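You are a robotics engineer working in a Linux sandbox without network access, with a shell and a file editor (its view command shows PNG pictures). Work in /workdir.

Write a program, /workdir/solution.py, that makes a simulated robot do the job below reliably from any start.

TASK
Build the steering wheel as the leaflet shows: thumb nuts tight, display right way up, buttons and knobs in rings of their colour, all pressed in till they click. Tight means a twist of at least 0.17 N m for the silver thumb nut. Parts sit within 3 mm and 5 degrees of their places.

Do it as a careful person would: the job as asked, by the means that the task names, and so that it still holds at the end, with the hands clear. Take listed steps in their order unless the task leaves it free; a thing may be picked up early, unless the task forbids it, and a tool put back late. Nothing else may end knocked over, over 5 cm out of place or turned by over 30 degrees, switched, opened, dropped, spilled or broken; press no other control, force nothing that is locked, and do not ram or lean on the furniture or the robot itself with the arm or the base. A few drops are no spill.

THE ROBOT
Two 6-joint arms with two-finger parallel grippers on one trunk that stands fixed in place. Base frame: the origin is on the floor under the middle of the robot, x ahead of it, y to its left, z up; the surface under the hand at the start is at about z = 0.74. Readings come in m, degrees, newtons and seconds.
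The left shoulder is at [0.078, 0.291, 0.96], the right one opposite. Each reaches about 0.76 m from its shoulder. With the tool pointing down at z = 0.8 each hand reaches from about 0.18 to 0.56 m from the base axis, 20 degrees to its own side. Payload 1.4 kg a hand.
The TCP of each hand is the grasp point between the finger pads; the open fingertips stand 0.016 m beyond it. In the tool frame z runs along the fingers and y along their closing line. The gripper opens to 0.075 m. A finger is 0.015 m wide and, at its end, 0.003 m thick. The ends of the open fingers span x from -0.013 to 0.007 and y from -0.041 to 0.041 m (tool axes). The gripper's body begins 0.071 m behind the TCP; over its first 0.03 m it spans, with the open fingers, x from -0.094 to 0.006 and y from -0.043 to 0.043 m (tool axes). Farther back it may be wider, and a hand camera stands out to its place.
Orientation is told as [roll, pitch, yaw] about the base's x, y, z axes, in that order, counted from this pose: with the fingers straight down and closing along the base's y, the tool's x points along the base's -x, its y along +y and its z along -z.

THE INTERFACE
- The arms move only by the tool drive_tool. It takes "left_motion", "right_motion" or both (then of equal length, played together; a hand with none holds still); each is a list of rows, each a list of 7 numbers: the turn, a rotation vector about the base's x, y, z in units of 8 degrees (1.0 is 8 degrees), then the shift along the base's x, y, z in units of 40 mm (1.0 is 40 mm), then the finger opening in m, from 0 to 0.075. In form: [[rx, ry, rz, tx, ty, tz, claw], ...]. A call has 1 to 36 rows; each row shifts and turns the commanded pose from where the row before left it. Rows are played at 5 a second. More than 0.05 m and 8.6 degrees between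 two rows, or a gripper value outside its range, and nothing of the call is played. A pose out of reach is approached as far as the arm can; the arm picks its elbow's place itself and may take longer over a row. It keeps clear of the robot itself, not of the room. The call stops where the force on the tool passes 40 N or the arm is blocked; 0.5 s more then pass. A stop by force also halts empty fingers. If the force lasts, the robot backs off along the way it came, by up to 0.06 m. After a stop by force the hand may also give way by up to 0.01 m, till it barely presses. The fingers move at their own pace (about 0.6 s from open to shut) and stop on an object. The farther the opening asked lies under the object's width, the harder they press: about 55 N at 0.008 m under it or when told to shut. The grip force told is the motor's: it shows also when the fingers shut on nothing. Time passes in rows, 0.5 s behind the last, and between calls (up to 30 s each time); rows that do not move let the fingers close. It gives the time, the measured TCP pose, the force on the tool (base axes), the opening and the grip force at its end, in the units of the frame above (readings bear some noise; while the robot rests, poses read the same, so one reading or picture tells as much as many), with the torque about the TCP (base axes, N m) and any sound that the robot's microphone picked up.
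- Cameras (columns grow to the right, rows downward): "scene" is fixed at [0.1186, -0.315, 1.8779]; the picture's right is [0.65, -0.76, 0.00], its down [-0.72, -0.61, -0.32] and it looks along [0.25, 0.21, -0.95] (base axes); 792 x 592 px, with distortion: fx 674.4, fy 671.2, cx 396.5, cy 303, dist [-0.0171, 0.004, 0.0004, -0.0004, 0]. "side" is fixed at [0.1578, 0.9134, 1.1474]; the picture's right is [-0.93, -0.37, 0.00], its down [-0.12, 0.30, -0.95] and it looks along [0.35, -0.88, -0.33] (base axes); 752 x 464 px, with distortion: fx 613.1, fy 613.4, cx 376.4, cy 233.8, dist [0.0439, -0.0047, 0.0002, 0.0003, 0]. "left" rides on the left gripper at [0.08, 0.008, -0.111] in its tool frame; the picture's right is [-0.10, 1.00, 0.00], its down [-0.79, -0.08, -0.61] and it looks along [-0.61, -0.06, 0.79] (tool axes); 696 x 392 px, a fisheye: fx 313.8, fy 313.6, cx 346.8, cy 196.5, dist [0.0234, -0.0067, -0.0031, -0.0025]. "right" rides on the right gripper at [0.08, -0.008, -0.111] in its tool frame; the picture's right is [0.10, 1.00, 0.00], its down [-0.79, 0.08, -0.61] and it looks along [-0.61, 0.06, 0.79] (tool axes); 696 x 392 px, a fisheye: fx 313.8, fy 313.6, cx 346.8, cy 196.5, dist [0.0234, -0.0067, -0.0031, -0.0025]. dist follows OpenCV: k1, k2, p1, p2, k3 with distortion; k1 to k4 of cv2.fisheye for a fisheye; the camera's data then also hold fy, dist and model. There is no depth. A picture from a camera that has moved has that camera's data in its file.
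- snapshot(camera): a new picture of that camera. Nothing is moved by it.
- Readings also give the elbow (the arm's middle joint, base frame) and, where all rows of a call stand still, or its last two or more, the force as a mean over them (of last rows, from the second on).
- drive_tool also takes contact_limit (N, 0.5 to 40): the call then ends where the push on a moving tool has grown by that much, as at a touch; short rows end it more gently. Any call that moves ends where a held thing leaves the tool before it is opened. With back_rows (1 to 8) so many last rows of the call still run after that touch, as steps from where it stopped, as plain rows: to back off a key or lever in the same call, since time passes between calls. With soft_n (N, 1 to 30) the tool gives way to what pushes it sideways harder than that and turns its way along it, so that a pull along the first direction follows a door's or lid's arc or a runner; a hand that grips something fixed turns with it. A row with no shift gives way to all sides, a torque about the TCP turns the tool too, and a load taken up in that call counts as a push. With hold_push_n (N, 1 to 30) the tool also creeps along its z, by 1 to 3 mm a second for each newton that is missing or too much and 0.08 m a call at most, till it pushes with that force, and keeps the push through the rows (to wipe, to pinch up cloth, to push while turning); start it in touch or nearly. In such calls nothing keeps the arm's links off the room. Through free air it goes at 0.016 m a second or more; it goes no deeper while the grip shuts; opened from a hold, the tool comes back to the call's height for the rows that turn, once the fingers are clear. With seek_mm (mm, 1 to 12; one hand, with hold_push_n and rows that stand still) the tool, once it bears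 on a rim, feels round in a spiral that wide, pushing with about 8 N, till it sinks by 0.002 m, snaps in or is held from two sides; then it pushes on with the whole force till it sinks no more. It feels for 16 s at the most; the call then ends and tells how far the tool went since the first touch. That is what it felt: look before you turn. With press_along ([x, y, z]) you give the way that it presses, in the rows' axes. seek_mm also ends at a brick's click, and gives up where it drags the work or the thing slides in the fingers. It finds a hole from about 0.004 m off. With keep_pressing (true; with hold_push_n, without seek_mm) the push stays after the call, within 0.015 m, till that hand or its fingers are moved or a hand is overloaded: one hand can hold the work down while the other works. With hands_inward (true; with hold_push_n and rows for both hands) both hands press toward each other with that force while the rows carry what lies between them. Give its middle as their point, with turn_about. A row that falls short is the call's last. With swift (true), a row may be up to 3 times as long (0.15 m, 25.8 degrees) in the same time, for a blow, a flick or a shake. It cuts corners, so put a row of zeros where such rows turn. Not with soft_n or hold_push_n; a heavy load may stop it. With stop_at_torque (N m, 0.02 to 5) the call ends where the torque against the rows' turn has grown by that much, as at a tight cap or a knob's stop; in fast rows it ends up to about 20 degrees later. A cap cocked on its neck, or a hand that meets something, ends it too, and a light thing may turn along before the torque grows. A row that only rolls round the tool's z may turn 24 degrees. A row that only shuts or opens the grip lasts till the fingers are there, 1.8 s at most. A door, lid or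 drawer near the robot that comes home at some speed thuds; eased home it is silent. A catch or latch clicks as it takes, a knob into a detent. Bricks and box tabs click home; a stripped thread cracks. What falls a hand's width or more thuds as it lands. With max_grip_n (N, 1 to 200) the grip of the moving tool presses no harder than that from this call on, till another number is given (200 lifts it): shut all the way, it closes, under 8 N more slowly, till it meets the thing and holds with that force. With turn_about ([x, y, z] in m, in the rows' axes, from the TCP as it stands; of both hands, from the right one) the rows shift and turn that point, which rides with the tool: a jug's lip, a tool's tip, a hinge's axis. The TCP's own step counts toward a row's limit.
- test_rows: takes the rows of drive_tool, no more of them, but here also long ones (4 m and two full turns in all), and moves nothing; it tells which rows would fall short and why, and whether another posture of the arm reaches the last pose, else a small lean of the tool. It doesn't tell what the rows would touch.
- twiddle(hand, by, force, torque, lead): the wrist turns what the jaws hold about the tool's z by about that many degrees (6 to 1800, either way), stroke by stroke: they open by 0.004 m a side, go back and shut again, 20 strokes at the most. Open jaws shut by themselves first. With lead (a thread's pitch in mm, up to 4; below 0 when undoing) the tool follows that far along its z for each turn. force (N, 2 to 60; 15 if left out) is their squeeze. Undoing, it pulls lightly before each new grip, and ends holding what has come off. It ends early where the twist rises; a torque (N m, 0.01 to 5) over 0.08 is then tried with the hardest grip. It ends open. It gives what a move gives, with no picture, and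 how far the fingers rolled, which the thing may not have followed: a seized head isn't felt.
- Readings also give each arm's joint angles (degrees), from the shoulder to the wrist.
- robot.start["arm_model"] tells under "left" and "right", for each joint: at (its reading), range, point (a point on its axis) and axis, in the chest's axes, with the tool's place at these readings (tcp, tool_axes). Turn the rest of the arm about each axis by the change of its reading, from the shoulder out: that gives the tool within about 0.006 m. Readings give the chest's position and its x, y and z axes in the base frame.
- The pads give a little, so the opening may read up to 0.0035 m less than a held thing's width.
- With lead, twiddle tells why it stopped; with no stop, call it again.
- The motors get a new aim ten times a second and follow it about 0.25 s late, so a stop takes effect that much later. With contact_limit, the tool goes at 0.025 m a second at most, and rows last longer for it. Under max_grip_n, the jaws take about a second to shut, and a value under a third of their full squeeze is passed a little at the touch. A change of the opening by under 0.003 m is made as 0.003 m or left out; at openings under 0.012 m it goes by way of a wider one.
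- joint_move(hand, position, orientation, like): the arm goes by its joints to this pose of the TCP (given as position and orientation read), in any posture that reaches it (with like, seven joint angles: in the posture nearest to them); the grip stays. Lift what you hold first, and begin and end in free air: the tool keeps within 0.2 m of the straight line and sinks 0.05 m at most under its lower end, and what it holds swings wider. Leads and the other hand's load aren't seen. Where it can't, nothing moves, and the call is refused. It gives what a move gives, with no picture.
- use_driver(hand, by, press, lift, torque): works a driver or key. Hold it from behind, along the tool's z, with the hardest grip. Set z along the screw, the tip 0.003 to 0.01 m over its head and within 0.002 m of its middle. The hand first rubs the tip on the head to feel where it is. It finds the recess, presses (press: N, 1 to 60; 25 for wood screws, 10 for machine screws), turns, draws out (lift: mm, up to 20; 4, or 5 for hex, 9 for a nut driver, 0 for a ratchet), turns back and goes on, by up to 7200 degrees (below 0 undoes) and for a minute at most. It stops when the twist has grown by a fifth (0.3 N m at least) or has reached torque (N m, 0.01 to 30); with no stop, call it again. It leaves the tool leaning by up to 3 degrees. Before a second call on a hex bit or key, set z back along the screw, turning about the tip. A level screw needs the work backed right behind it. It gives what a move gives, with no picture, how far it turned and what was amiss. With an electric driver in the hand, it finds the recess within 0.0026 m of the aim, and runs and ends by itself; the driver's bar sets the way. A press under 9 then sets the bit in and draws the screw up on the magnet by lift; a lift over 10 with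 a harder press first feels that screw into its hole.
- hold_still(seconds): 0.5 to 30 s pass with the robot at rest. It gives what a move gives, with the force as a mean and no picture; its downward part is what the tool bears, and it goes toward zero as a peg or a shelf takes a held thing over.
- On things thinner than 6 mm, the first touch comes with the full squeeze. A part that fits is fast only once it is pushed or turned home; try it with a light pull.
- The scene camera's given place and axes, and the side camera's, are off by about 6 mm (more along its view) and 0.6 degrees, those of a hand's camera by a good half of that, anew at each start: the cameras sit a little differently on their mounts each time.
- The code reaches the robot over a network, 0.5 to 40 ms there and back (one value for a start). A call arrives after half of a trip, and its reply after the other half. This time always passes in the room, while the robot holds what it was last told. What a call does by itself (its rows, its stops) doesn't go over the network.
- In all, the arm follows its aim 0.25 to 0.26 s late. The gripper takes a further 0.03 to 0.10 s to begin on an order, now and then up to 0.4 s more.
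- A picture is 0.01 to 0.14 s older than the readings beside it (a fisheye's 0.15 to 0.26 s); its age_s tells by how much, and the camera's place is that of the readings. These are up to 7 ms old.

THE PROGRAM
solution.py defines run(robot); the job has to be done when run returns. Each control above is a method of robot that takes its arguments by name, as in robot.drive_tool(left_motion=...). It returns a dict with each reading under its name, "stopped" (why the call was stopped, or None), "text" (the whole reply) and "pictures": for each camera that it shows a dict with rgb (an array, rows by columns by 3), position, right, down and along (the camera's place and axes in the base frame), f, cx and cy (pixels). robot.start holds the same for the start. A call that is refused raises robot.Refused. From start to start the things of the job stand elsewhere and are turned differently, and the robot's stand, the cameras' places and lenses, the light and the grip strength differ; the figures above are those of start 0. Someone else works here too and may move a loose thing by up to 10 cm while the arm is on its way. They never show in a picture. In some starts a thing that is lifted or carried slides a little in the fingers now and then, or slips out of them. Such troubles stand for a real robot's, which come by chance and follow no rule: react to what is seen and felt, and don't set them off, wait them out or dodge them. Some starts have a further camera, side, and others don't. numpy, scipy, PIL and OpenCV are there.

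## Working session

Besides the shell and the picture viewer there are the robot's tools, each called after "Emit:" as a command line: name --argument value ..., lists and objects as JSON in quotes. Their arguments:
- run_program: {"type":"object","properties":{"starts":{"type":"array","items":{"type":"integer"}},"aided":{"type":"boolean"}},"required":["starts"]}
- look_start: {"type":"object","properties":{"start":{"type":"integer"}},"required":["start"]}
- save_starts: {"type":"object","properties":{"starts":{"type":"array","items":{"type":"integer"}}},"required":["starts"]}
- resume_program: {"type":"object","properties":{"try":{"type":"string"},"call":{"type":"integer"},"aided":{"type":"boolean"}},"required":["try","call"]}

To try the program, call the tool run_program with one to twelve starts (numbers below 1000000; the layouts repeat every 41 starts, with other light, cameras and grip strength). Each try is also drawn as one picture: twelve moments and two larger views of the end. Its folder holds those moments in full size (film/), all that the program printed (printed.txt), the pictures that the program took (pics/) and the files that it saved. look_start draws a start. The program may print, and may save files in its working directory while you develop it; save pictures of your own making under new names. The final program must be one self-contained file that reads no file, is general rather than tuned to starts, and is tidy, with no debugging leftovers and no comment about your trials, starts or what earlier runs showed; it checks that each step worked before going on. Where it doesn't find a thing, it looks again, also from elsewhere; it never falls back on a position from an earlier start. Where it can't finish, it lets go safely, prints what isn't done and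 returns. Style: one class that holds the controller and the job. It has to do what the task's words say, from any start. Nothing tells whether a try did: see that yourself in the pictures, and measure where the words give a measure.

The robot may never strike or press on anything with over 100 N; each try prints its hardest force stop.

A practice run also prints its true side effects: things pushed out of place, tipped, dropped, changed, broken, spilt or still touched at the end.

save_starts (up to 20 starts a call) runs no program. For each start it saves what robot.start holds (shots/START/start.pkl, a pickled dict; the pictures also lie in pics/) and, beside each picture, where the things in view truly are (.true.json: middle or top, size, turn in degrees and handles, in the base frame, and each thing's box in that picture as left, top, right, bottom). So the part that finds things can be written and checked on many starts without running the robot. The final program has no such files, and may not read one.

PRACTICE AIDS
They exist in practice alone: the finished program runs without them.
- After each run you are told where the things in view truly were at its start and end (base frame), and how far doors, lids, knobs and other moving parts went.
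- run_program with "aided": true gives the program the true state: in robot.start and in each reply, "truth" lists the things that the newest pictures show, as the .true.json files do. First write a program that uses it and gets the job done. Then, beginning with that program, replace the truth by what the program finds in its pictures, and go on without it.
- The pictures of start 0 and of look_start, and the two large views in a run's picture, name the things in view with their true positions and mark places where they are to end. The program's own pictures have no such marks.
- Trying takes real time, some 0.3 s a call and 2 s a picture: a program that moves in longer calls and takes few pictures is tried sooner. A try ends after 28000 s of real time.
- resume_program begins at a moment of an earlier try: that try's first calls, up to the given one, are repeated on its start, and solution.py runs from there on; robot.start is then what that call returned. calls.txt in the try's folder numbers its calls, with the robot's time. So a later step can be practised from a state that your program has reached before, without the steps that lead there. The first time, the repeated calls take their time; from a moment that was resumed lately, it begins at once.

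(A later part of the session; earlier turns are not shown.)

```bash
cd /workdir && dev/L 023 80 325 351 170 | cut -c1-170 | grep -v "look_at_work"; dev/L 023 80 520 548 120 | cut -c1-120
```

```text
[326] see r thumb nut 2 ok 0.70/0.62 n85 [0.1 -0.2 0.1 -0.3 -0.5 -0.] sd [1.2 0.8 0.6 0.8 0.9 1.5] | true [595 -21 849] y-176 t1 bel-true [-3.4 13.3 1.2] y30 t1
[326] see r wheel plate ok 0.89 n447 [-0.6 1.5 0.1 0.1 0.1 0.1] sd [1.4 1.5 2. 0.2 0.3 0.3] | true [598 -46 800] y-90 t0 bel-true [-2. 13.4 -0.] y-89 t0
[327] d r n6 t686 [589 -10 851 31 36 0] e48 {'contact_limit': 15} F [-0.2 0.2 -1.1] tz 0.0 w20.3 g55 
[329] see r thumb nut 2 ok 0.66/0.58 n86 [0.1 -0.1 0. -0. -0.4 -0.] sd [1.2 0.8 0.6 0.7 0.7 1.5] | true [596 -18 837] y-175 t0 bel-true [-2.5 11.1 1.1] y31 t0
[329] see r wheel plate ok 0.87 n418 [0.5 -0.6 0. 0. 0. -0.1] sd [1.2 1.1 1.8 0.2 0.3 0.2] | true [598 -46 800] y-90 t0 bel-true [-2. 13.4 -0.] y-89 t0
[330] d r n6 t690 [589 -9 844 31 36 1] e48 {'contact_limit': 15} F [-2.3 -1.1 0.8] tz -0.02 w20.3 g55 
[331] d r n7 t692 [592 -7 842 31 37 1] e49 {'hold_push_n': 3} F [-1.6 -1. 4.7] tz -0.03 w20.3 g55 
[333] see r thumb nut 2 ok 0.67/0.65 n84 [-0. 0. -0. 0.1 0. -0.] sd [1.1 0.8 0.5 0.7 0.7 1.5] | true [599 -15 829] y-174 t1 bel-true [-2.5 10.8 0.8] y31 t1
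[333] see r wheel plate ok 0.89 n429 [0.8 -1.6 0.1 -0. 0.1 -0.1] sd [3.3 3.9 4.6 0.5 0.6 0.5] | true [598 -46 800] y-90 t0 bel-true [-1.9 13.5 -0.] y-89 t0
[333] height_over_seat -> 13.4
[334] d r n2 t711 [591 3 836 32 40 -1] e56 {'hold_push_n': 8, 'seek_mm': 5} F [-0.7 -0.9 8.2] tz 0.03 w20.2 g55 {'went since the first tou': [0.0015, 0.0064, -0.0037]}
[335] see r thumb nut 2 ok 0.71/0.75 n84 [0.2 -0. 0.1 -1.2 0.9 -0.1] sd [1.2 0.8 0.5 0.7 0.7 1.5] | true [601 -9 826] y-173 t2 bel-true [-4.8 14.5 -1.] y32 t3
[335] see r wheel plate ok 0.86 n446 [-1.9 1.4 -1.3 -0. 0.4 0.2] sd [3.6 4.5 5.2 0.5 0.7 0.6] | true [598 -46 800] y-90 t0 bel-true [-1.9 13.4 -0.] y-89 t0
[335] height_over_seat -> 9.2
[336] d r n6 t713 [588 4 837 32 39 0] e56 {'hold_push_n': 2} F [-0.6 -1.9 3.9] tz 0.03 w20.2 g55 
[336] release 
[337] d r n1 t714 [581 3 832 32 38 0] e56 F [0.2 -0.7 1.2] tz -0.02 w31.4 g1 
[338] d r n6 t715 [570 0 859 32 35 1] e52 F [0. 0. -0.9] tz -0.01 w31.2 g0 
[340] see r wheel plate ok 0.85 n452 [0.3 0.6 1.7 0.2 -0.1 -0.] sd [3. 3.3 4. 0.4 0.6 0.4] | true [598 -46 800] y-90 t0 bel-true [-2. 13.4 -0.] y-89 t0
[340] seen_at_seat -> (None, '| true [615 19 808] y108 t180 bel-true [-20.4 -24.6 8.3] y-89 t0')
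[341] d r n6 t718 [553 -40 884 43 29 0] e52 F [3. 2. 0.2] tz 0.0 w74.9 g0 
[345] see r wheel plate ok 0.90 n412 [0.9 -1.9 -0.2 0. 0. -0.1] sd [3. 3. 3.9 0.4 0.6 0.4] | true [598 -46 800] y-90 t0 bel-true [-1.9 13.4 -0.] y-89 t0
[345] seen_at_seat -> (None, '| true [615 19 808] y108 t180 bel-true [-20.4 -24.6 8.3] y-89 t0')
[346] d r n12 t724 [528 14 879 -15 39 1] e52 F [-1.8 -3.3 -0.7] tz 0.0 w74.9 g0 
[350] see r wheel plate ok 0.83/0.83 n421 [-0.5 0.9 0.5 0.1 0. -0.] sd [3. 4.1 4.3 0.5 0.6 0.5] | true [598 -46 800] y-90 t0 bel-true [-2. 13.4 -0.] y-89 t0
[350] seen_at_seat -> (None, '| true [615 19 808] y108 t180 bel-true [-20.4 -24.6 8.3] y-89 t0')
[350] TROUBLE in confirm the thumb nut 2 does not sit at its seat
[350] recover 
[351] d r n6 t729 [529 11 917 -16 39 1] e43 F [2.4 2.3 -0.1] tz 0.05 w74.9 g0 
[351] ==== thumb nut 3 t729
[351] plan -> right cost 0.11 tool [467 -35 759 26 28 0] rel pitch 28 w22.0 seat
[520] d l n19 t1213 [595 4 830 -73 46 1] e48 {'swift': True, 'stop_at_torque': 0.3} F [-3.7 1.2 0.4] tz 0.05 w20.5 g26 
[521] d l n18 t1217 [589 -6 830 15 46 0] e45 {'swift': True} F [-0.5 1.5 0.7] tz -0.04 w35.5 g0 
[522] d l n19 t1221 [595 4 830 -73 46 1] e49 {'swift': True, 'stop_at_torque': 0.3} F [-3.3 0.1 -0.7] tz 0.02 w20.5 g21 
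[523] d l n18 t1225 [589 -6 829 15 46 0] e44 {'swift': True} F [0. -0.1 -0.4] tz -0.05 w35.5 g0 
[524] d l n19 t1230 [595 4 830 -73 46 1] e48 {'swift': True, 'stop_at_torque': 0.3} F [-3.4 1.4 0.5] tz 0.01 w20.5 g26 
[525] d l n18 t1234 [590 -6 830 15 46 0] e43 {'swift': True} F [-1.4 1.2 0.3] tz -0.03 w36.5 g0 
[526] d l n19 t1238 [595 3 830 -73 46 1] e48 {'swift': True, 'stop_at_torque': 0.3} F [-4.6 1. -0.5] tz 0.03 w20.5 g21 
[527] d l n18 t1242 [590 -5 828 16 46 0] e44 {'swift': True} F [2.1 -2.4 0.8] tz -0.05 w35.5 g0 
[528] d l n19 t1247 [595 3 832 -73 46 1] e48 {'swift': True, 'stop_at_torque': 0.3} F [-3.7 0.5 0.5] tz 0.05 w20.5 g27 
[529] d l n18 t1251 [589 -6 830 15 46 0] e44 {'swift': True} F [-2.8 3. 0.] tz -0.01 w36.5 g0 
[530] d l n19 t1255 [595 4 830 -73 46 1] e48 {'swift': True, 'stop_at_torque': 0.3} F [1.8 -1. 1.] tz 0.0 w21.4 g33 
[531] d l n18 t1259 [589 -6 831 15 46 0] e44 {'swift': True} F [-2.5 2.4 0.7] tz -0.04 w36.5 g0 
[532] d l n19 t1264 [595 4 830 -73 46 1] e48 {'swift': True, 'stop_at_torque': 0.3} F [-4.4 0.7 0.1] tz 0.05 w21.6 g26 
[533] d l n18 t1268 [589 -5 830 15 46 0] e45 {'swift': True} F [-3.5 2.3 0.3] tz 0.0 w35.5 g0 
[534] d l n19 t1272 [595 3 830 -73 46 1] e48 {'swift': True, 'stop_at_torque': 0.3} F [-3.4 1.9 -0.5] tz 0.05 w20.6 g16 
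[535] d l n18 t1276 [589 -6 830 15 46 0] e44 {'swift': True} F [-2.9 3.2 -0.2] tz -0.02 w35.5 g0 
[536] d l n19 t1281 [595 3 829 -73 46 1] e49 {'swift': True, 'stop_at_torque': 0.3} F [-3.8 1.6 0.2] tz 0.04 w20.5 g21 
[537] d l n18 t1285 [589 -5 830 15 46 0] e44 {'swift': True} F [-3.7 2.6 1.] tz -0.02 w35.5 g0 
[538] d l n19 t1289 [595 4 830 -73 46 1] e48 {'swift': True, 'stop_at_torque': 0.3} F [-3.9 0.4 -0.5] tz 0.02 w20.5 g21 
[539] d l n14 t1293 [567 12 823 -12 40 4] e68 {'swift': True} F [-16. 8.5 15.7] tz -0.37 w35.0 g0 
[540] d l n7 t1295 [570 6 821 -18 41 0] e71 {'swift': True} F [-18.8 8.5 20.3] tz -0.11 w13.9 g0 
[541] d l n4 t1296 [572 7 821 -28 41 -2] e72 {'swift': True} F [-13.2 8.8 16.9] tz -0.11 w14.1 g0 
[542] d l n4 t1297 [573 7 819 -37 41 -4] e71 {'swift': True} F [-16.2 10.6 12.7] tz 0.1 w14.6 g2 
[543] d l n4 t1299 [579 10 819 -46 42 -4] e68 {'swift': True} F [-12.7 8. 7.] tz 0.06 w14.6 g3 
[544] d l n14 t1302 [568 16 822 15 43 9] e43 {'swift': True} F [-14.4 7.8 7.9] tz -0.13 w34.7 g0 
[545] d l n19 t1304 [585 20 820 -7 42 3] e66 {'swift': True, 'stop_at_torque': 0.3} F [2.9 0.4 -0.4] tz 0.0 w16.8 g0 row
[546] d l n1 t1305 [585 27 821 -5 42 4] e66 F [2.1 1.5 2.8] tz -0.05 w35.5 g0 
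[547] d l n6 t1307 [581 27 855 -5 42 4] e63 F [1.7 -0.8 -1.2] tz -0.06 w35.8 g0 
[548] see l wheel plate ok 0.87 n532 [-0.3 -0. 2.6 -0. -0.2 0.1] sd [3.7 4.2 5.4 0.6 0.6 0.6] | true [598 -46 800] y-90 
[548] seen_at_seat -> (([0. , 0. , -2.2, -0.4, -1.6, -0.]), '| true [597 -19 816] y66 t180 bel-true [-2.6 15. 0.7] y-89 
[548] TROUBLE in tighten the thumb nut 2 is not tight
[548] recover 
```

```bash
cd /workdir && wc -l src/*.py && cat src/p1_geom.py src/p2_prims.py
```

```text
    77 src/p1_geom.py
    87 src/p2_prims.py
   178 src/p3_vision.py
   148 src/p4_arm.py
   354 src/p5_parts.py
   140 src/p6_find.py
   372 src/p7_core.py
   281 src/p8_job.py
   408 src/p9_steps.py
  2045 total
"""Builds the steering wheel of the leaflet with two soft arms and their hand cameras."""
import itertools
import math

import cv2
import numpy as np
from numpy.linalg import inv as inverse
from scipy.spatial import ConvexHull
from scipy.spatial.transform import Rotation

MM = 0.001
UP = np.array([0.0, 0.0, 1.0])
HANDS = ("left", "right")


# ---------------------------------------------------------------- poses

def turn(vector):
    """The rotation matrix of a rotation vector in radians."""
    return cv2.Rodrigues(np.asarray(vector, float).reshape(3, 1))[0]


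def turn_of(matrix):
    return Rotation.from_matrix(matrix[:3, :3]).as_rotvec()


def pose(position=(0, 0, 0), matrix=None):
    """A pose, or one for each of many positions."""
    result = np.tile(np.eye(4), np.shape(position)[:-1] + (1, 1))
    result[..., :3, 3] = position
    if matrix is not None:
        result[..., :3, :3] = matrix
    return result


def shift(x=0.0, y=0.0, z=0.0):
    return pose(np.stack(np.broadcast_arrays(x, y, z), -1))


def spin(axis, degrees):
    """A pose that only turns, about the axis "x", "y" or "z"; or one for each of many angles."""
    (i, j), angles = {"x": (1, 2), "y": (2, 0), "z": (0, 1)}[axis], np.radians(degrees)
    T = np.tile(np.eye(4), angles.shape + (1, 1))
    T[..., i, i], T[..., i, j], T[..., j, i], T[..., j, j] = np.cos(angles), -np.sin(angles), np.sin(angles), np.cos(angles)
    return T


def carry(T, points):
    """Where a pose puts these points; or where each of many poses puts them all."""
    return np.asarray(points, float) @ T[..., :3, :3].swapaxes(-1, -2) + (T[:, None, :3, 3] if T.ndim > 2 else T[:3, 3])


def nudge(T, step):
    """The pose T shifted by step[:3] and turned about its own origin by step[3:]."""
    return pose(T[:3, 3] + step[:3], turn(step[3:]) @ T[:3, :3])


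def step_between(A, B):
    """The step that nudges A to B."""
    return np.r_[B[:3, 3] - A[:3, 3], turn_of(B[:3, :3] @ A[:3, :3].T)]


def heading(vector):
    return math.degrees(math.atan2(vector[1], vector[0]))


def wrap(degrees, period=360.0):
    return (degrees + period / 2) % period - period / 2


def combinations(*ranges):
    """All combinations of these values, as one array for each range."""
    return np.array(list(itertools.product(*ranges)), float).T


def unit(v):
    return v / (np.linalg.norm(v, axis=-1, keepdims=True) + 1e-12)


# ---------------------------------------------------------------- shapes (given in mm)

def circle(x, y, radius, count=20):
    angles = np.arange(count) * 2 * math.pi / count
    return np.stack([x + radius * np.cos(angles), y + radius * np.sin(angles)], 1)


def rounded(corners, radius, count=16):
    """The outline around circles at these corners, anticlockwise."""
    points = np.concatenate([circle(x, y, radius, count) for x, y in corners])
    return points[ConvexHull(points).vertices]


def rectangle(x0, x1, y0, y1):
    return np.array([(x0, y0), (x1, y0), (x1, y1), (x0, y1)], float)


def mirrored(right_half):
    half = np.array(right_half, float)
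    return np.concatenate([half, half[::-1] * (-1, 1)])


def at_height(outline, z):
    return np.column_stack([outline, np.full(len(outline), z)])


def mark(outline, z, contrast, spacing=0.012):
    """A level edge that shows all round. Contrast weighs the logarithms of red, green and blue:
    the sum is about 1 or more higher inside the outline than outside."""
    return {"kind": "mark", "points": at_height(outline, z) * MM, "contrast": contrast, "spacing": spacing}


def wall(outline, z0, z1, contrast, spacing=0.02):
    """The silhouette of a flat piece of any outline."""
    return {**mark(outline, z1, contrast, spacing), "kind": "wall", "depth": (z1 - z0) * MM}


def solid(points, contrast=None, spacing=0.012):
    """A convex body: it hides what is behind it, and with a contrast its silhouette is an edge."""
    points = np.asarray(points, float) * MM
    planes = np.unique(ConvexHull(points).equations.round(9), axis=0)
    return {"kind": "solid", "points": points, "planes": planes, "contrast": contrast, "spacing": spacing}


def prism(outline, z0, z1, contrast=None, spacing=0.012):
    return solid(np.concatenate([at_height(outline, z0), at_height(outline, z1)]), contrast, spacing)


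def moved_planes(T, planes):
    normals = planes[:, :3] @ T[:3, :3].T
    return np.column_stack([normals, planes[:, 3] - normals @ T[:3, 3]])


def moved_shape(T, shape):
    return [{**feature, "points": carry(T, feature["points"]),
             **({"planes": moved_planes(T, feature["planes"])} if "planes" in feature else {})} for feature in shape]


def screens_of(shape, T):
    return [moved_planes(T, feature["planes"]) for feature in shape if feature["kind"] == "solid"]


def halo(outline, z, gap):
    """Points all round an outline, a gap outside it; several gaps take turns."""
    points, directions = along_loop(at_height(outline, z), cv2.arcLength(outline.astype(np.float32), True) / 60)
    return (points + np.resize(gap, (len(points), 1)) * np.cross(directions, UP)) * MM


def patch(outline, z, colour, weight=1.0, inset=2.0, without=()):
    """Points that show a colour: they fill a level outline, but for the outlines to do without."""
    def depth(polygon, point):
        return cv2.pointPolygonTest(polygon.astype(np.float32), point, True)

    step = math.sqrt(cv2.contourArea(outline.astype(np.float32)) / 50)
    xs, ys = (np.arange(low + (high - low) % step / 2, high, step) for low, high in zip(outline.min(0), outline.max(0)))
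    points = [(x, y) for x, y in [*itertools.product(xs, ys), *halo(outline, z, -inset)[::2, :2] / MM]
              if depth(outline, (x, y)) > 0.9 * inset and all(depth(gap, (x, y)) < -inset for gap in without)]
    return at_height(np.array(points), z) * MM, colour, weight


def ball(radius, z):
    """Points spread evenly over a sphere."""
    heights, angles = np.linspace(-0.97, 0.97, 40), 2.4 * np.arange(40)
    rings = np.sqrt(1 - heights ** 2)
    return (radius * np.stack([rings * np.cos(angles), rings * np.sin(angles), heights], 1) + z * UP) * MM
```

```bash
cd /workdir && cat src/p5_parts.py
```

```text
# ---------------------------------------------------------------- the things of the job
# The jig's frame has its origin on the table under the hub, x to the right and y away from the robot.
# A part's frame has its origin on the face that comes to rest, with z up.

TABLE = 0.74
STUDS = ((27, 10), (-27, 10), (0, -26))
STUD_TIP = 82
DARK = np.array([-0.7, -0.7, -0.7])
SILVER = ((0.8, 0.8, 1.2), (-7, 0, 7))
WOOD = (5, 0, -5)
RINGS = {"white": (-62, 36), "blue": (62, 36), "yellow": (-65, 72), "orange": (65, 72), "red": (-98, 62),
         "green": (98, 62), "purple": (-54, -36), "gold": (54, -36)}
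KNOBS = ("purple", "gold")
BUTTONS = tuple(colour for colour in RINGS if colour not in KNOBS)
CLICKING = ("button", "knob", "display", "grip")
RING_CONTRAST = {"red": (2, 0, 0), "yellow": (0.9, 0.9, 0), "white": (0.5, 0.5, 0.5), "green": (0, 2, 0),
                 "orange": (1.4, 0, 0), "blue": (0, 0, 2), "purple": (1, 0, 1.5), "gold": (0.9, 0.9, 0)}
CAP_CONTRAST = {"red": (2, -2, 0), "yellow": (0.7, 0.7, -1.4), "white": SILVER, "green": (-2, 2, 0),
                "orange": (1.3, 0, -1.3), "blue": (-1, 0, 1), "purple": (0, -1.5, 1.5), "gold": (0.7, 0.7, -1.4)}
ANY_TURN = tuple(range(0, 360, 15))


def holes(centres, radius, z, contrast=(-1, -1, -1)):
    return [mark(circle(x, y, radius), z, contrast, 0.005) for x, y in centres]


def box_outline(half_x, half_y, radius):
    return rounded(rectangle(radius - half_x, half_x - radius, radius - half_y, half_y - radius), radius)


def turned_body(profile, contrast):
    """A convex body of revolution from pairs of radius and height."""
    return solid(np.concatenate([at_height(circle(0, 0, radius), z) for radius, z in profile]), contrast, 0.005)


def lying(height, axis="y", tilt=0.0, odds=1.0):
    """A way to rest on a level top, and how readily it is believed."""
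    return shift(z=height * MM) @ spin(axis, tilt), odds


def holds(places, lows, pitches=np.arange(-28, 57, 4)):
    """Tool poses for these pinches at all pitches, with the fingers' lowest point at each of the heights; the first is the best."""
    index, low, pitch = combinations(range(len(places)), lows, pitches)
    x, y, yaw, width, slant = np.array([(*middle, *more) for middle, *more in places])[index.astype(int)].T
    leans = tool_pose((0, 0, 0), yaw, pitch) @ pose(-PAD)
    return {"poses": shift(x * MM, y * MM, low * MM - lowest(leans, FINGER_TIPS)) @ leans, "widths": width * MM,
            "fault": slant / 50 + np.hypot(x, y) / 400 + (pitch - 8) ** 2 / 4000 + (low != lows[0]), "lying": np.zeros(len(x), bool)}


def some(ways, chosen):
    return {key: column[chosen] for key, column in ways.items()}


def overhang(ways):
    """How far the fingertips of these holds reach under the part's lower face."""
    return np.maximum(abs(ways["poses"][:, 2, 1]) * ways["widths"] / 2 - lowest(ways["poses"], FINGER_TIPS), 0.0)


def one_way(T, width):
    return {"poses": T[None], "widths": np.array([width])}


def corner_holds(outline, low):
    """Pinches from each corner of a rounded triangle to the side that lies opposite, square to it or at a slant."""
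    points, places = along_loop(at_height(outline, 0), 0.5)[0][:, :2], []
    for (corner, facing), slant in itertools.product(zip(STUDS, (-53.1, 53.1, 0)), range(-24, 25, 8)):
        frame = spin("z", facing + slant)[:2, :2]
        across, along = ((points - corner) @ frame).T
        near, far = along[abs(across) < 7].min(), along[abs(across) < 7].max()
        if far - near < 66:
            places += [(corner + frame[:, 1] * (near + far) / 2, facing + slant + flip, far - near, slant ** 2 / 8) for flip in (0, 180)]
    return holds(places, [low])


def round_holds(radius, height, low):
    """Ways to hold a round part that stands, and one that lies with its x downward; the steepest of these can seat it."""
    yaw, pitch = np.array([(0, pitch) for pitch in range(54, 111, 4)] + [(180, -pitch) for pitch in range(46, 103, 4)]).T
    leans, steep = tool_pose((0, 0, 0), yaw, pitch), (0 < pitch) & (pitch < 78)
    tips, z = carry(leans, FINGER_TIPS), height / 2 * MM - carry(leans, [PAD])[:, 0, 2]
    z = np.where(steep, np.maximum(z, 1.2 * MM - tips[..., 2].min(1)), z)
    on_its_side = {"poses": shift((radius - 1.8) * MM - tips[..., 0].max(1), 0, z) @ leans, "widths": np.full(len(z), 2 * radius * MM),
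                   "fault": 0.3 + steep * (pitch - 58) ** 2 / 1500, "lying": np.ones(len(z), bool)}
    return joined(holds([((0, 0), yaw, 2 * radius, 0) for yaw in ANY_TURN], [low]), on_its_side)


def long_holds(width):
    return holds([((x, 0), yaw, width, abs(x)) for x in (0, -12, 12) for yaw in (0, 180)], [2.5])


def leaning_holds(width, height, overlap=4.5):
    """Pinches from the foot of a block's near side to its far upper edge, for a hand that leans to reach far."""
    roll, yaw, pitch, skew = combinations(range(4, 23, 2), (0, 180), range(24, 57, 4), (0, 4, 8))
    cos, sin = np.cos(np.radians(roll)), np.sin(np.radians(roll))
    foot = np.minimum((height * cos - width * sin - overlap) / cos, 2.5)
    near, far = np.maximum(foot, 0) * sin - width / 2 * cos, width / 2 * cos + height * sin
    poses = spin("x", roll) @ shift(0, (near + far) / 2 * MM, (width / 2 * sin + foot * cos) * MM) @ touching(tool_pose((0, 0, 0), yaw, pitch))
    return {"poses": spin("z", skew * np.sign(poses[:, 0, 2])) @ poses, "widths": (far - near + skew / 8) * MM,
            "fault": 0.2 + (roll / 25) ** 2 + (pitch - 8) ** 2 / 8000 + skew / 100, "lying": np.zeros(len(roll), bool)}


def joined(*tables):
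    return {key: np.concatenate([ways[key] for ways in tables]) for key in tables[0]}


def skin_of(item):
    """Points all over a small part; a long one is taken without its pins."""
    if is_round(item):
        corners = corners_of(item["shape"])
        return np.linspace(corners, corners * (1, 1, 0) + item["core"], 4).reshape(-1, 3)
    corners = item["shape"][0]["points"]
    section = corners[ConvexHull(corners[:, 1:]).vertices] * (0, 1, 1)
    section = np.concatenate([section, along_loop(section, 3 * MM)[0]])
    return np.linspace(*(section + (sign * (corners[:, 0].max() - 3 * MM), 0, 0) for sign in (1, -1)), 45).reshape(-1, 3)


def rough_holds(item, T, floor):
    """Pinches on a part at T from any side and at a slant, as deep as the floor lets them go."""
    long, skin = is_long(item), skin_of(item)
    yaw, pitch, roll, outward = combinations(range(0, 360, 6 if long else 12), (-32, -16, 0, 16, 30, 38, 44, 49), range(-40, 41, 4), range(1 + long))
    poses = inverse(T) @ tool_pose(carry(T, item["core"]), yaw, pitch, roll) @ pose(-PAD)
    along, _, up = np.degrees(np.arcsin(np.minimum(abs(poses[:, :3, 1]), 1.0))).T
    poses[:, 0, 3] -= outward * np.sign(poses[:, 0, 2]) * np.maximum(skin[:, 0].max() - (10 + 0.5 * along) * MM, 0.0)
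    slant = (along / 45) ** 2 + (up / item["slant"]) ** 2 if long else np.minimum(up, 90 - up) / 90
    fault = slant + (pitch - 8) ** 2 / 4000 + roll ** 2 / 1500 + 0.2 * outward
    fit = np.maximum(*(joint_room(arm_angles(hand, T @ poses @ shift(z=-0.02))) for hand in HANDS)) > -4
    if long:
        fit &= (along < (31 if floor > TABLE else 54)) & (up < item["slant"])
    best = np.flatnonzero(fit)[np.argsort(fault[fit])[:3000]]
    poses, fault, leans = poses[best], fault[best], T @ poses[best]
    x, y, z = np.moveaxis(carry(inverse(poses), skin).astype(np.float32), -1, 0)
    lifts = unit(leans[:, 2, :3] * (1, 0, 1))
    across = (unit(poses[:, :3, 1] * (not long, 1, 1)) @ skin.T).astype(np.float32)

    def reaches(values, rise):
        """The extremes of these values among the points that the fingers cover when they have risen by so much."""
        u, w = x - (rise * lifts[:, 0])[:, None], 15.5 * MM - z + (rise * lifts[:, 2])[:, None]
        covered = (w > np.maximum(0.2 * (4.5 * MM - u), 0)) & (u < 7 * MM) & (u > -4 * MM - 0.87 * w)
        return np.array([np.where(covered, sign * values, -1.0).max(1) for sign in (1, -1)])

    rise = 0.0
    for _ in range(2):
        sides = reaches(y, rise - 1 * MM)
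        widths, middles = sides.sum(0), (sides[0] - sides[1]) / 2
        tips = lowest(leans @ shift(y=middles), FINGER_TIPS) - abs(leans[:, 2, 1]) * opening_for(leans, widths) / 2
        rise = np.maximum(floor - 0.5 * MM - tips, 0.0) / np.linalg.norm(leans[:, 2, :3:2], axis=1)
    missed = [(np.array([across.max(1), -across.min(1)]) - reaches(across, rise + margin * MM)).max(0) / MM for margin in (2.0, 5.0)]
    ways = {"poses": poses @ pose(rise[:, None] * lifts) @ shift(y=middles), "widths": widths, "fault": fault + 0.15 * np.minimum(missed[1], 4)}
    return some(ways, (widths < WIDE_OPEN - 0.007) & (missed[0] < 1.5))


def thing(name, shape, paint, around, rests, turns=(0,), **more):
    """A thing's edges, its colours, points just off it, its ways to rest and the turns that leave it the same."""
    return {"name": name, "shape": shape, "paint": paint, "halo": around, "turns": turns,
            "rests": [T for T, _ in rests], "odds": [odds for _, odds in rests], "proud": 0.0, "lay": [0], "shows": 0.5, **more}


def jig():
    base, hub, label = rectangle(-139.8, 139.8, -85.1, 39.5), circle(0, 0, 37, 48), rectangle(-30.3, 30.3, -82.9, -69.4)
    shape = [wall(base, 0, 7, (-2.2, 0, 1.2)), mark(label, 7, (1.6, 0.4, -0.6)), mark(hub, 40, SILVER),
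             prism(base, 0, 6.8), prism(circle(0, 0, 36.5), 34, 39.8), prism(circle(0, 0, 27), 7, 34)]
    shape += [prism(circle(x, -52.4, 6), 7, 58, ((1.5, 1, 0), (-5, 0, 6))) for x in (-105.4, 105.4)]
    shape += [prism(circle(x, y, 3, 8), 40, STUD_TIP) for x, y in STUDS]
    shape += [prism(circle(x, y, 6.5, 8), 7, 10) for x in (-128, 128) for y in (-74, 28)]
    paint = [patch(base, 7, "grey", 1, 4, [circle(0, 0, 50), label]), patch(hub, 40, "white", 0.6)]
    spikes = np.array([(x, y, STUD_TIP) for x, y in STUDS] + [(x, -52.4, 58) for x in (-105.4, 105.4)]) * MM
    return thing("jig", shape, paint, halo(base, 3, (6, 12, 20)), [lying(0)], top=(base, 7, "grey"), spikes=spikes)


def board(name, half_x, half_y, height, radius, centres, sockets, covered=()):
    """A wooden board with holes that parts stand in."""
    outline = rectangle(-half_x, half_x, -half_y, half_y)
    shape = [prism(outline, 0, height, WOOD, 0.02)] + holes(centres, radius, height)
    return thing(name, shape, [patch(outline, height, "wood", 1, 3, covered)], halo(outline, height / 2, (7, 13, 22)),
                 [lying(0)], top=(outline, height, "wood"),
                 sockets=[(kind, shift(x * MM, y * MM, height * MM) @ spin("z", yaw)) for kind, x, y, yaw in sockets])


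def rack():
    centres = [(x, 0) for x in range(-120, 121, 48)]
    return board("rack", 140, 20, 18, 6.3, centres, [("button", x, y, 0) for x, y in centres])


def tray():
    centres = [(-95, 20), (-95, -20), (-37, 20), (-37, -20), (35, 32), (85, 32), (30, -32), (90, -32)]
    sockets = [("grip", -95, 0, 90), ("grip", -37, 0, 90), ("display", 60, 32, 0), ("knob", 30, -32, 0), ("knob", 90, -32, 0)]
    return board("tray", 120, 60, 12, 3.8, centres, sockets, [rectangle(15, 105, 5, 60)])


def leaflet():
    sheet, rest = rectangle(-210, 210, 0, 297), lying(3, "x", 60)
    panels = [rectangle(112, 190, 18, 68), rectangle(20, 85, 28, 68), rectangle(-185, -125, 212, 232), rectangle(125, 178, 216, 238)]
    bench, _, _ = patch(rectangle(-210, 210, -30, 0), 1, "bench")
    paint = [patch(panel, 0, "dark") for panel in panels] + [patch(sheet, 0, "paper", 2, 4, panels)]
    return thing("leaflet", [prism(sheet, -4, 0, SILVER, 0.02)], paint + [(carry(inverse(rest[0]), bench), "bench", 2)],
                 halo(panels[0], 0, 12), [rest], ground="paper")


def paddle_bar():
    outline = mirrored([(8.8, -37.7), (14.3, -35.3), (34.1, -18.6), (39.2, -15.1), (46.6, -12.8), (76, -10), (78.3, -32.8),
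                        (80.9, -34.9), (95.3, -30.4), (97.8, -22.8), (97.9, 24.8), (95.4, 32.7), (81.7, 37), (78.4, 36.3),
                        (76.5, 16.5), (37.4, 22)])
    pieces = (rectangle(-98, -77, -34, 36), rectangle(77, 98, -34, 36), rectangle(-77, 77, -11, 19),
              np.array([(-38, -11), (-10, -37), (10, -37), (38, -11)]))
    shape = [wall(outline, 0, 4, (-0.9, 0, 0.9), 0.012)] + holes(STUDS, 3.45, 4, (1.2, 0, -1.2))
    lobes = [((x, y), yaw, 20, 0) for x in (-87.5, 87.5) for y in (-23, 27) for yaw in (90, -90)]
    return thing("paddle bar", shape + [prism(piece, 0.5, 3.9) for piece in pieces], [patch(outline, 4, "blue")],
                 halo(outline, 2, (4, 8)), [lying(22), lying(0, odds=0.8)], kind="plate", depth=(STUD_TIP - 40) * MM, seat=shift(z=40 * MM),
                 holds=holds(lobes, [-5, 0.7]), lay=[], blocks=rectangle(-60, 60, -40, 40))


def wheel_plate():
    outline = mirrored([(39.4, -61.8), (74.8, -62), (88.6, -63.2), (100.5, -65.7), (110.5, -67.4), (119.8, -63.4), (128, -56.7),
                        (130.3, -44.9), (130.9, -9.3), (130.2, 28.2), (128.1, 52.1), (121.5, 66.7), (112.2, 80.4),
                        (97.2, 85.7), (78.8, 89.1), (39.4, 89.7)])
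    shape, paint = [wall(outline, 0, 4, DARK), prism(outline * 0.98, 0.5, 3.9)], [patch(outline, 4, "black", 1, 4)]
    for colour, (x, y) in RINGS.items():
        outer, inner = (14.5, 10.9) if colour in KNOBS else (11.25, 7.4)
        contrast = np.array(RING_CONTRAST[colour])
        shape += [mark(circle(x, y, outer, 32), 4, contrast), mark(circle(x, y, inner, 32), 4, -contrast)]
        paint.append((at_height(circle(x, y, (outer + inner) / 2, 10), 4) * MM, colour, 0.06))
    rims = [((x, -8), yaw, 29.5, 0) for x in (-115, 115) for yaw in (90, -90)]
    return thing("wheel plate", shape, paint, halo(outline, 2, (5, 10, 18)), [lying(22), lying(0, odds=0.8)], top=(outline, 4, "black"),
                 kind="plate", depth=(STUD_TIP - 58) * MM, seat=shift(z=58 * MM), holds=holds(rims, [-5, 0.7]), lay=[], blocks=rectangle(-60, 60, -40, 40))


def triangle(name, colour, height, seat, low):
    outline = rounded(STUDS, 9.25, 24)
    if colour == "white":
        shape = [mark(outline, height, SILVER, 0.008), prism(outline, 0, height)]
    else:
        shape = [prism(outline, 0, height, (1.2, -1.2, 0), 0.008)]
    return thing(name, shape + holes(STUDS, 3.35, height), [patch(outline, height, colour, 1, 2, [circle(*stud, 3) for stud in STUDS])],
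                 halo(outline, height * 0.7, 6), [lying(0)], top=(outline, height, colour), kind="plate",
                 depth=(STUD_TIP - seat) * MM, seat=shift(z=seat * MM), holds=corner_holds(outline, low))


def thumb_nut(number):
    outline = circle(0, 0, 11.22, 24)
    shape = [mark(outline, 12.5, SILVER, 0.005), prism(outline, 0, 12.5)] + holes([(0, 0)], 3.04, 12.5)
    paint = [patch(outline, 12.5, "white", 1, 1.5, [circle(0, 0, 3.5)]), patch(circle(0, 0, 1.6), 12.2, "dark", 0.4, 0)]
    return thing(f"thumb nut {number + 1}", shape, paint, halo(outline, 8, 7), [lying(0), lying(11, "y", 90, 0.75)], ANY_TURN,
                 kind="nut", depth=12 * MM, proud=6 * MM, seat=shift(*np.r_[STUDS[number], 70] * MM), holds=round_holds(11, 12.5, 2.5),
                 core=6.3 * MM * UP, lay=[0, 1], shows=0.8)


def button(colour):
    shape = [turned_body([(8.88, 0), (8.88, 9.1), (6, 12.55)], CAP_CONTRAST[colour]),
             turned_body([(4.6, -11.9), (5.48, -10.9), (5.48, 0)], (-1, -1, 0))]
    return thing(colour + " button", shape, [(ball(6, 6.5), colour, 1), (ball(3.3, -7.5), "dark", 0.5)], ball(17, 6.5),
                 [lying(9, "y", 90), lying(8.6, "y", 73), lying(12.1, odds=0.85), lying(13.1, "y", 180, 0.8)], ANY_TURN,
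                 kind="button", depth=12 * MM, proud=1 * MM, seat=shift(*np.r_[RINGS[colour], 62] * MM), holds=round_holds(9, 9.3, 2),
                 core=4.7 * MM * UP, lay=[0, 1])


def knob(colour):
    shape = [turned_body([(11.1, 0), (11.1, 11.3), (8.6, 14)], CAP_CONTRAST[colour]), prism(circle(0, 0, 4, 8), -8, 0)]
    paint = [patch(circle(0, 0, 11), 7, colour)]
    return thing(colour + " knob", shape, paint, ball(20, 7), [lying(8), lying(11.1, "y", 90, 0.75), lying(8.4, "y", 49, 0.75), lying(14, "y", 180, 0.75)], ANY_TURN,
                 kind="knob", depth=8 * MM, proud=1 * MM, seat=shift(*np.r_[RINGS[colour], 62] * MM), holds=round_holds(11, 11.3, 2.5),
                 core=5.7 * MM * UP, lay=[0, 1])


def display():
    outline, screen = box_outline(41, 21.5, 3), rectangle(-35.3, 35.3, -16.3, 10.9)
    shape = [prism(outline, 0, 15.5, (-0.7, -0.7, 0), 0.025), mark(screen, 15.5, (0, 1, 0), 0.006)]
    paint = [patch(screen, 15.5, "screen"), patch(outline, 15.5, "dark", 1, 1.2, [screen])]
    return thing("display", shape + [prism(circle(x, 0, 3, 8), -8, 0) for x in (-25, 25)], paint, halo(outline, 10, 5),
                 [lying(8), lying(7.3, "x", 23, 0.85), lying(7.3, "x", -23, 0.85)],
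                 kind="display", depth=8 * MM, proud=1.5 * MM, seat=shift(0, 62 * MM, 62 * MM),
                 holds=joined(long_holds(44), leaning_holds(44, 16)), core=8 * MM * UP, slant=23)


def grip(side):
    corner = 5.7 * unit(np.array([(1, 0, 0), (0, 1, 0), (0, 0, 1), (1, 1, 1), *itertools.permutations((0.87, 0.5, 0))]))
    body = np.concatenate([(corner + (40.7, 8.3, 3.5)) * signs for signs in itertools.product((1, -1), repeat=3)]) + 9.2 * UP
    shape = [solid(body, ((-3.2, 0, 2.5), (1.2, 1.2, 1.2)), 0.008)] + [prism(circle(x, 0, 2.8, 8), -8, 0, DARK, 0.003) for x in (-20, 20)]
    outline = box_outline(46, 14, 3)
    paint = [patch(outline, 9.2, "rubber", 1, 3), (np.array([(x, 0, z) for x in (-20, 20) for z in (-3.5, -6)]) * MM, "rubber", 0.2)]
    return thing(side + " grip", shape, paint, halo(outline, 9.2, 7),
                 [lying(8), lying(7.6, "x", 42, 0.95), lying(14, "x", 90, 0.95), lying(18.4, "x", 180, 0.7)], (0, 180),
                 kind="grip", depth=8 * MM, proud=1.5 * MM, seat=shift(-116 * MM * side_of(side), -10 * MM, 62 * MM) @ spin("z", 90),
                 holds=long_holds(28), core=9.2 * MM * UP, slant=70, lay=[0, 2], unseen_on=("grey", "black"), shows=0.8)


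def make_fixtures():
    return [jig(), rack(), tray(), leaflet()]


def make_parts():
    """The parts in the leaflet's order, each with its seat on the jig and the ways to hold it."""
    plates = [paddle_bar(), triangle("spacer", "white", 14, 44, 3), wheel_plate(), triangle("clamp plate", "red", 8, 62, 1.2)]
    return (plates + [thumb_nut(number) for number in range(3)] + [button(colour) for colour in BUTTONS]
            + [knob(colour) for colour in KNOBS] + [display()] + [grip(side) for side in HANDS])


def corners_of(shape):
    return np.concatenate([feature["points"] for feature in shape])


def middle_of(item):
    return item["paint"][0][0].mean(0)


def is_round(item):
    return item["turns"] is ANY_TURN


def is_long(item):
    return "core" in item and not is_round(item)


def facing(item, poses, eye):
    """These poses of a thing; a long part is rolled about its core to face the eye."""
    if not is_long(item):
        return poses
    _, y, z = (np.einsum("ij,ijk->ik", eye - poses[:, :3, 3], poses[:, :3, :3]) - item["core"]).T
    return poses @ pose(item["core"]) @ spin("x", np.degrees(np.arctan2(-y, z))) @ pose(-item["core"])


def lies(item, T):
    """Whether a round part is on its side."""
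    return is_round(item) & (abs(T[..., 2, 2]) < 0.75)


def alike(item, A, B):
    """Whether two poses of a thing are much the same."""
    agreement = (A[:3, :3] * (B @ spin("z", item["turns"]))[:, :3, :3]).sum(2)
    return (np.linalg.norm(carry(A, middle_of(item)) - carry(B, middle_of(item))) < 0.018
            and ((agreement[:, 0] > 0.8) & (agreement[:, 2] > 0.975)).any())


def squared(item, T, width):
    """A part's pose T in the tool's frame once the fingers have shut to this width; None if that fits none of its holds."""
    ways = item["holds"]
    misfit = abs(ways["widths"] - 1 * MM - width)
    if misfit.min() > 2 * MM:
        return None
    if is_round(item):
        T = T @ spin("z", heading(T[1, :2]) - 90)
        T = T @ spin("z", 180 * (T[2, 0] < 0))
    lines = ways["poses"][:, :3, 1] @ T[:3, :3].T
    apart = np.linalg.norm(carry(T @ ways["poses"], [PAD])[:, 0] - PAD, axis=1)
    best = np.argmin(np.arccos(np.clip(lines[:, 1], -1, 1)) + 10 * apart + 0.25 * (misfit / MM) ** 2)
    axis = np.cross(lines[best], (0, 1, 0))
    T = pose(PAD, turn(unit(axis) * math.atan2(np.linalg.norm(axis), lines[best, 1]))) @ pose(-PAD) @ T
    return shift(y=-(T @ ways["poses"][best])[1, 3]) @ T


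def boxes_of(shape, T):
    """Boxes around the solids of a shape."""
    yaw, faces = heading(T[:3, 1]), [T[:3, 2]] * int(0.1 < T[2, 2] < 0.9999)
    return [box_around(carry(T, feature["points"]), yaw, faces) for feature in shape if feature["kind"] == "solid"]
```

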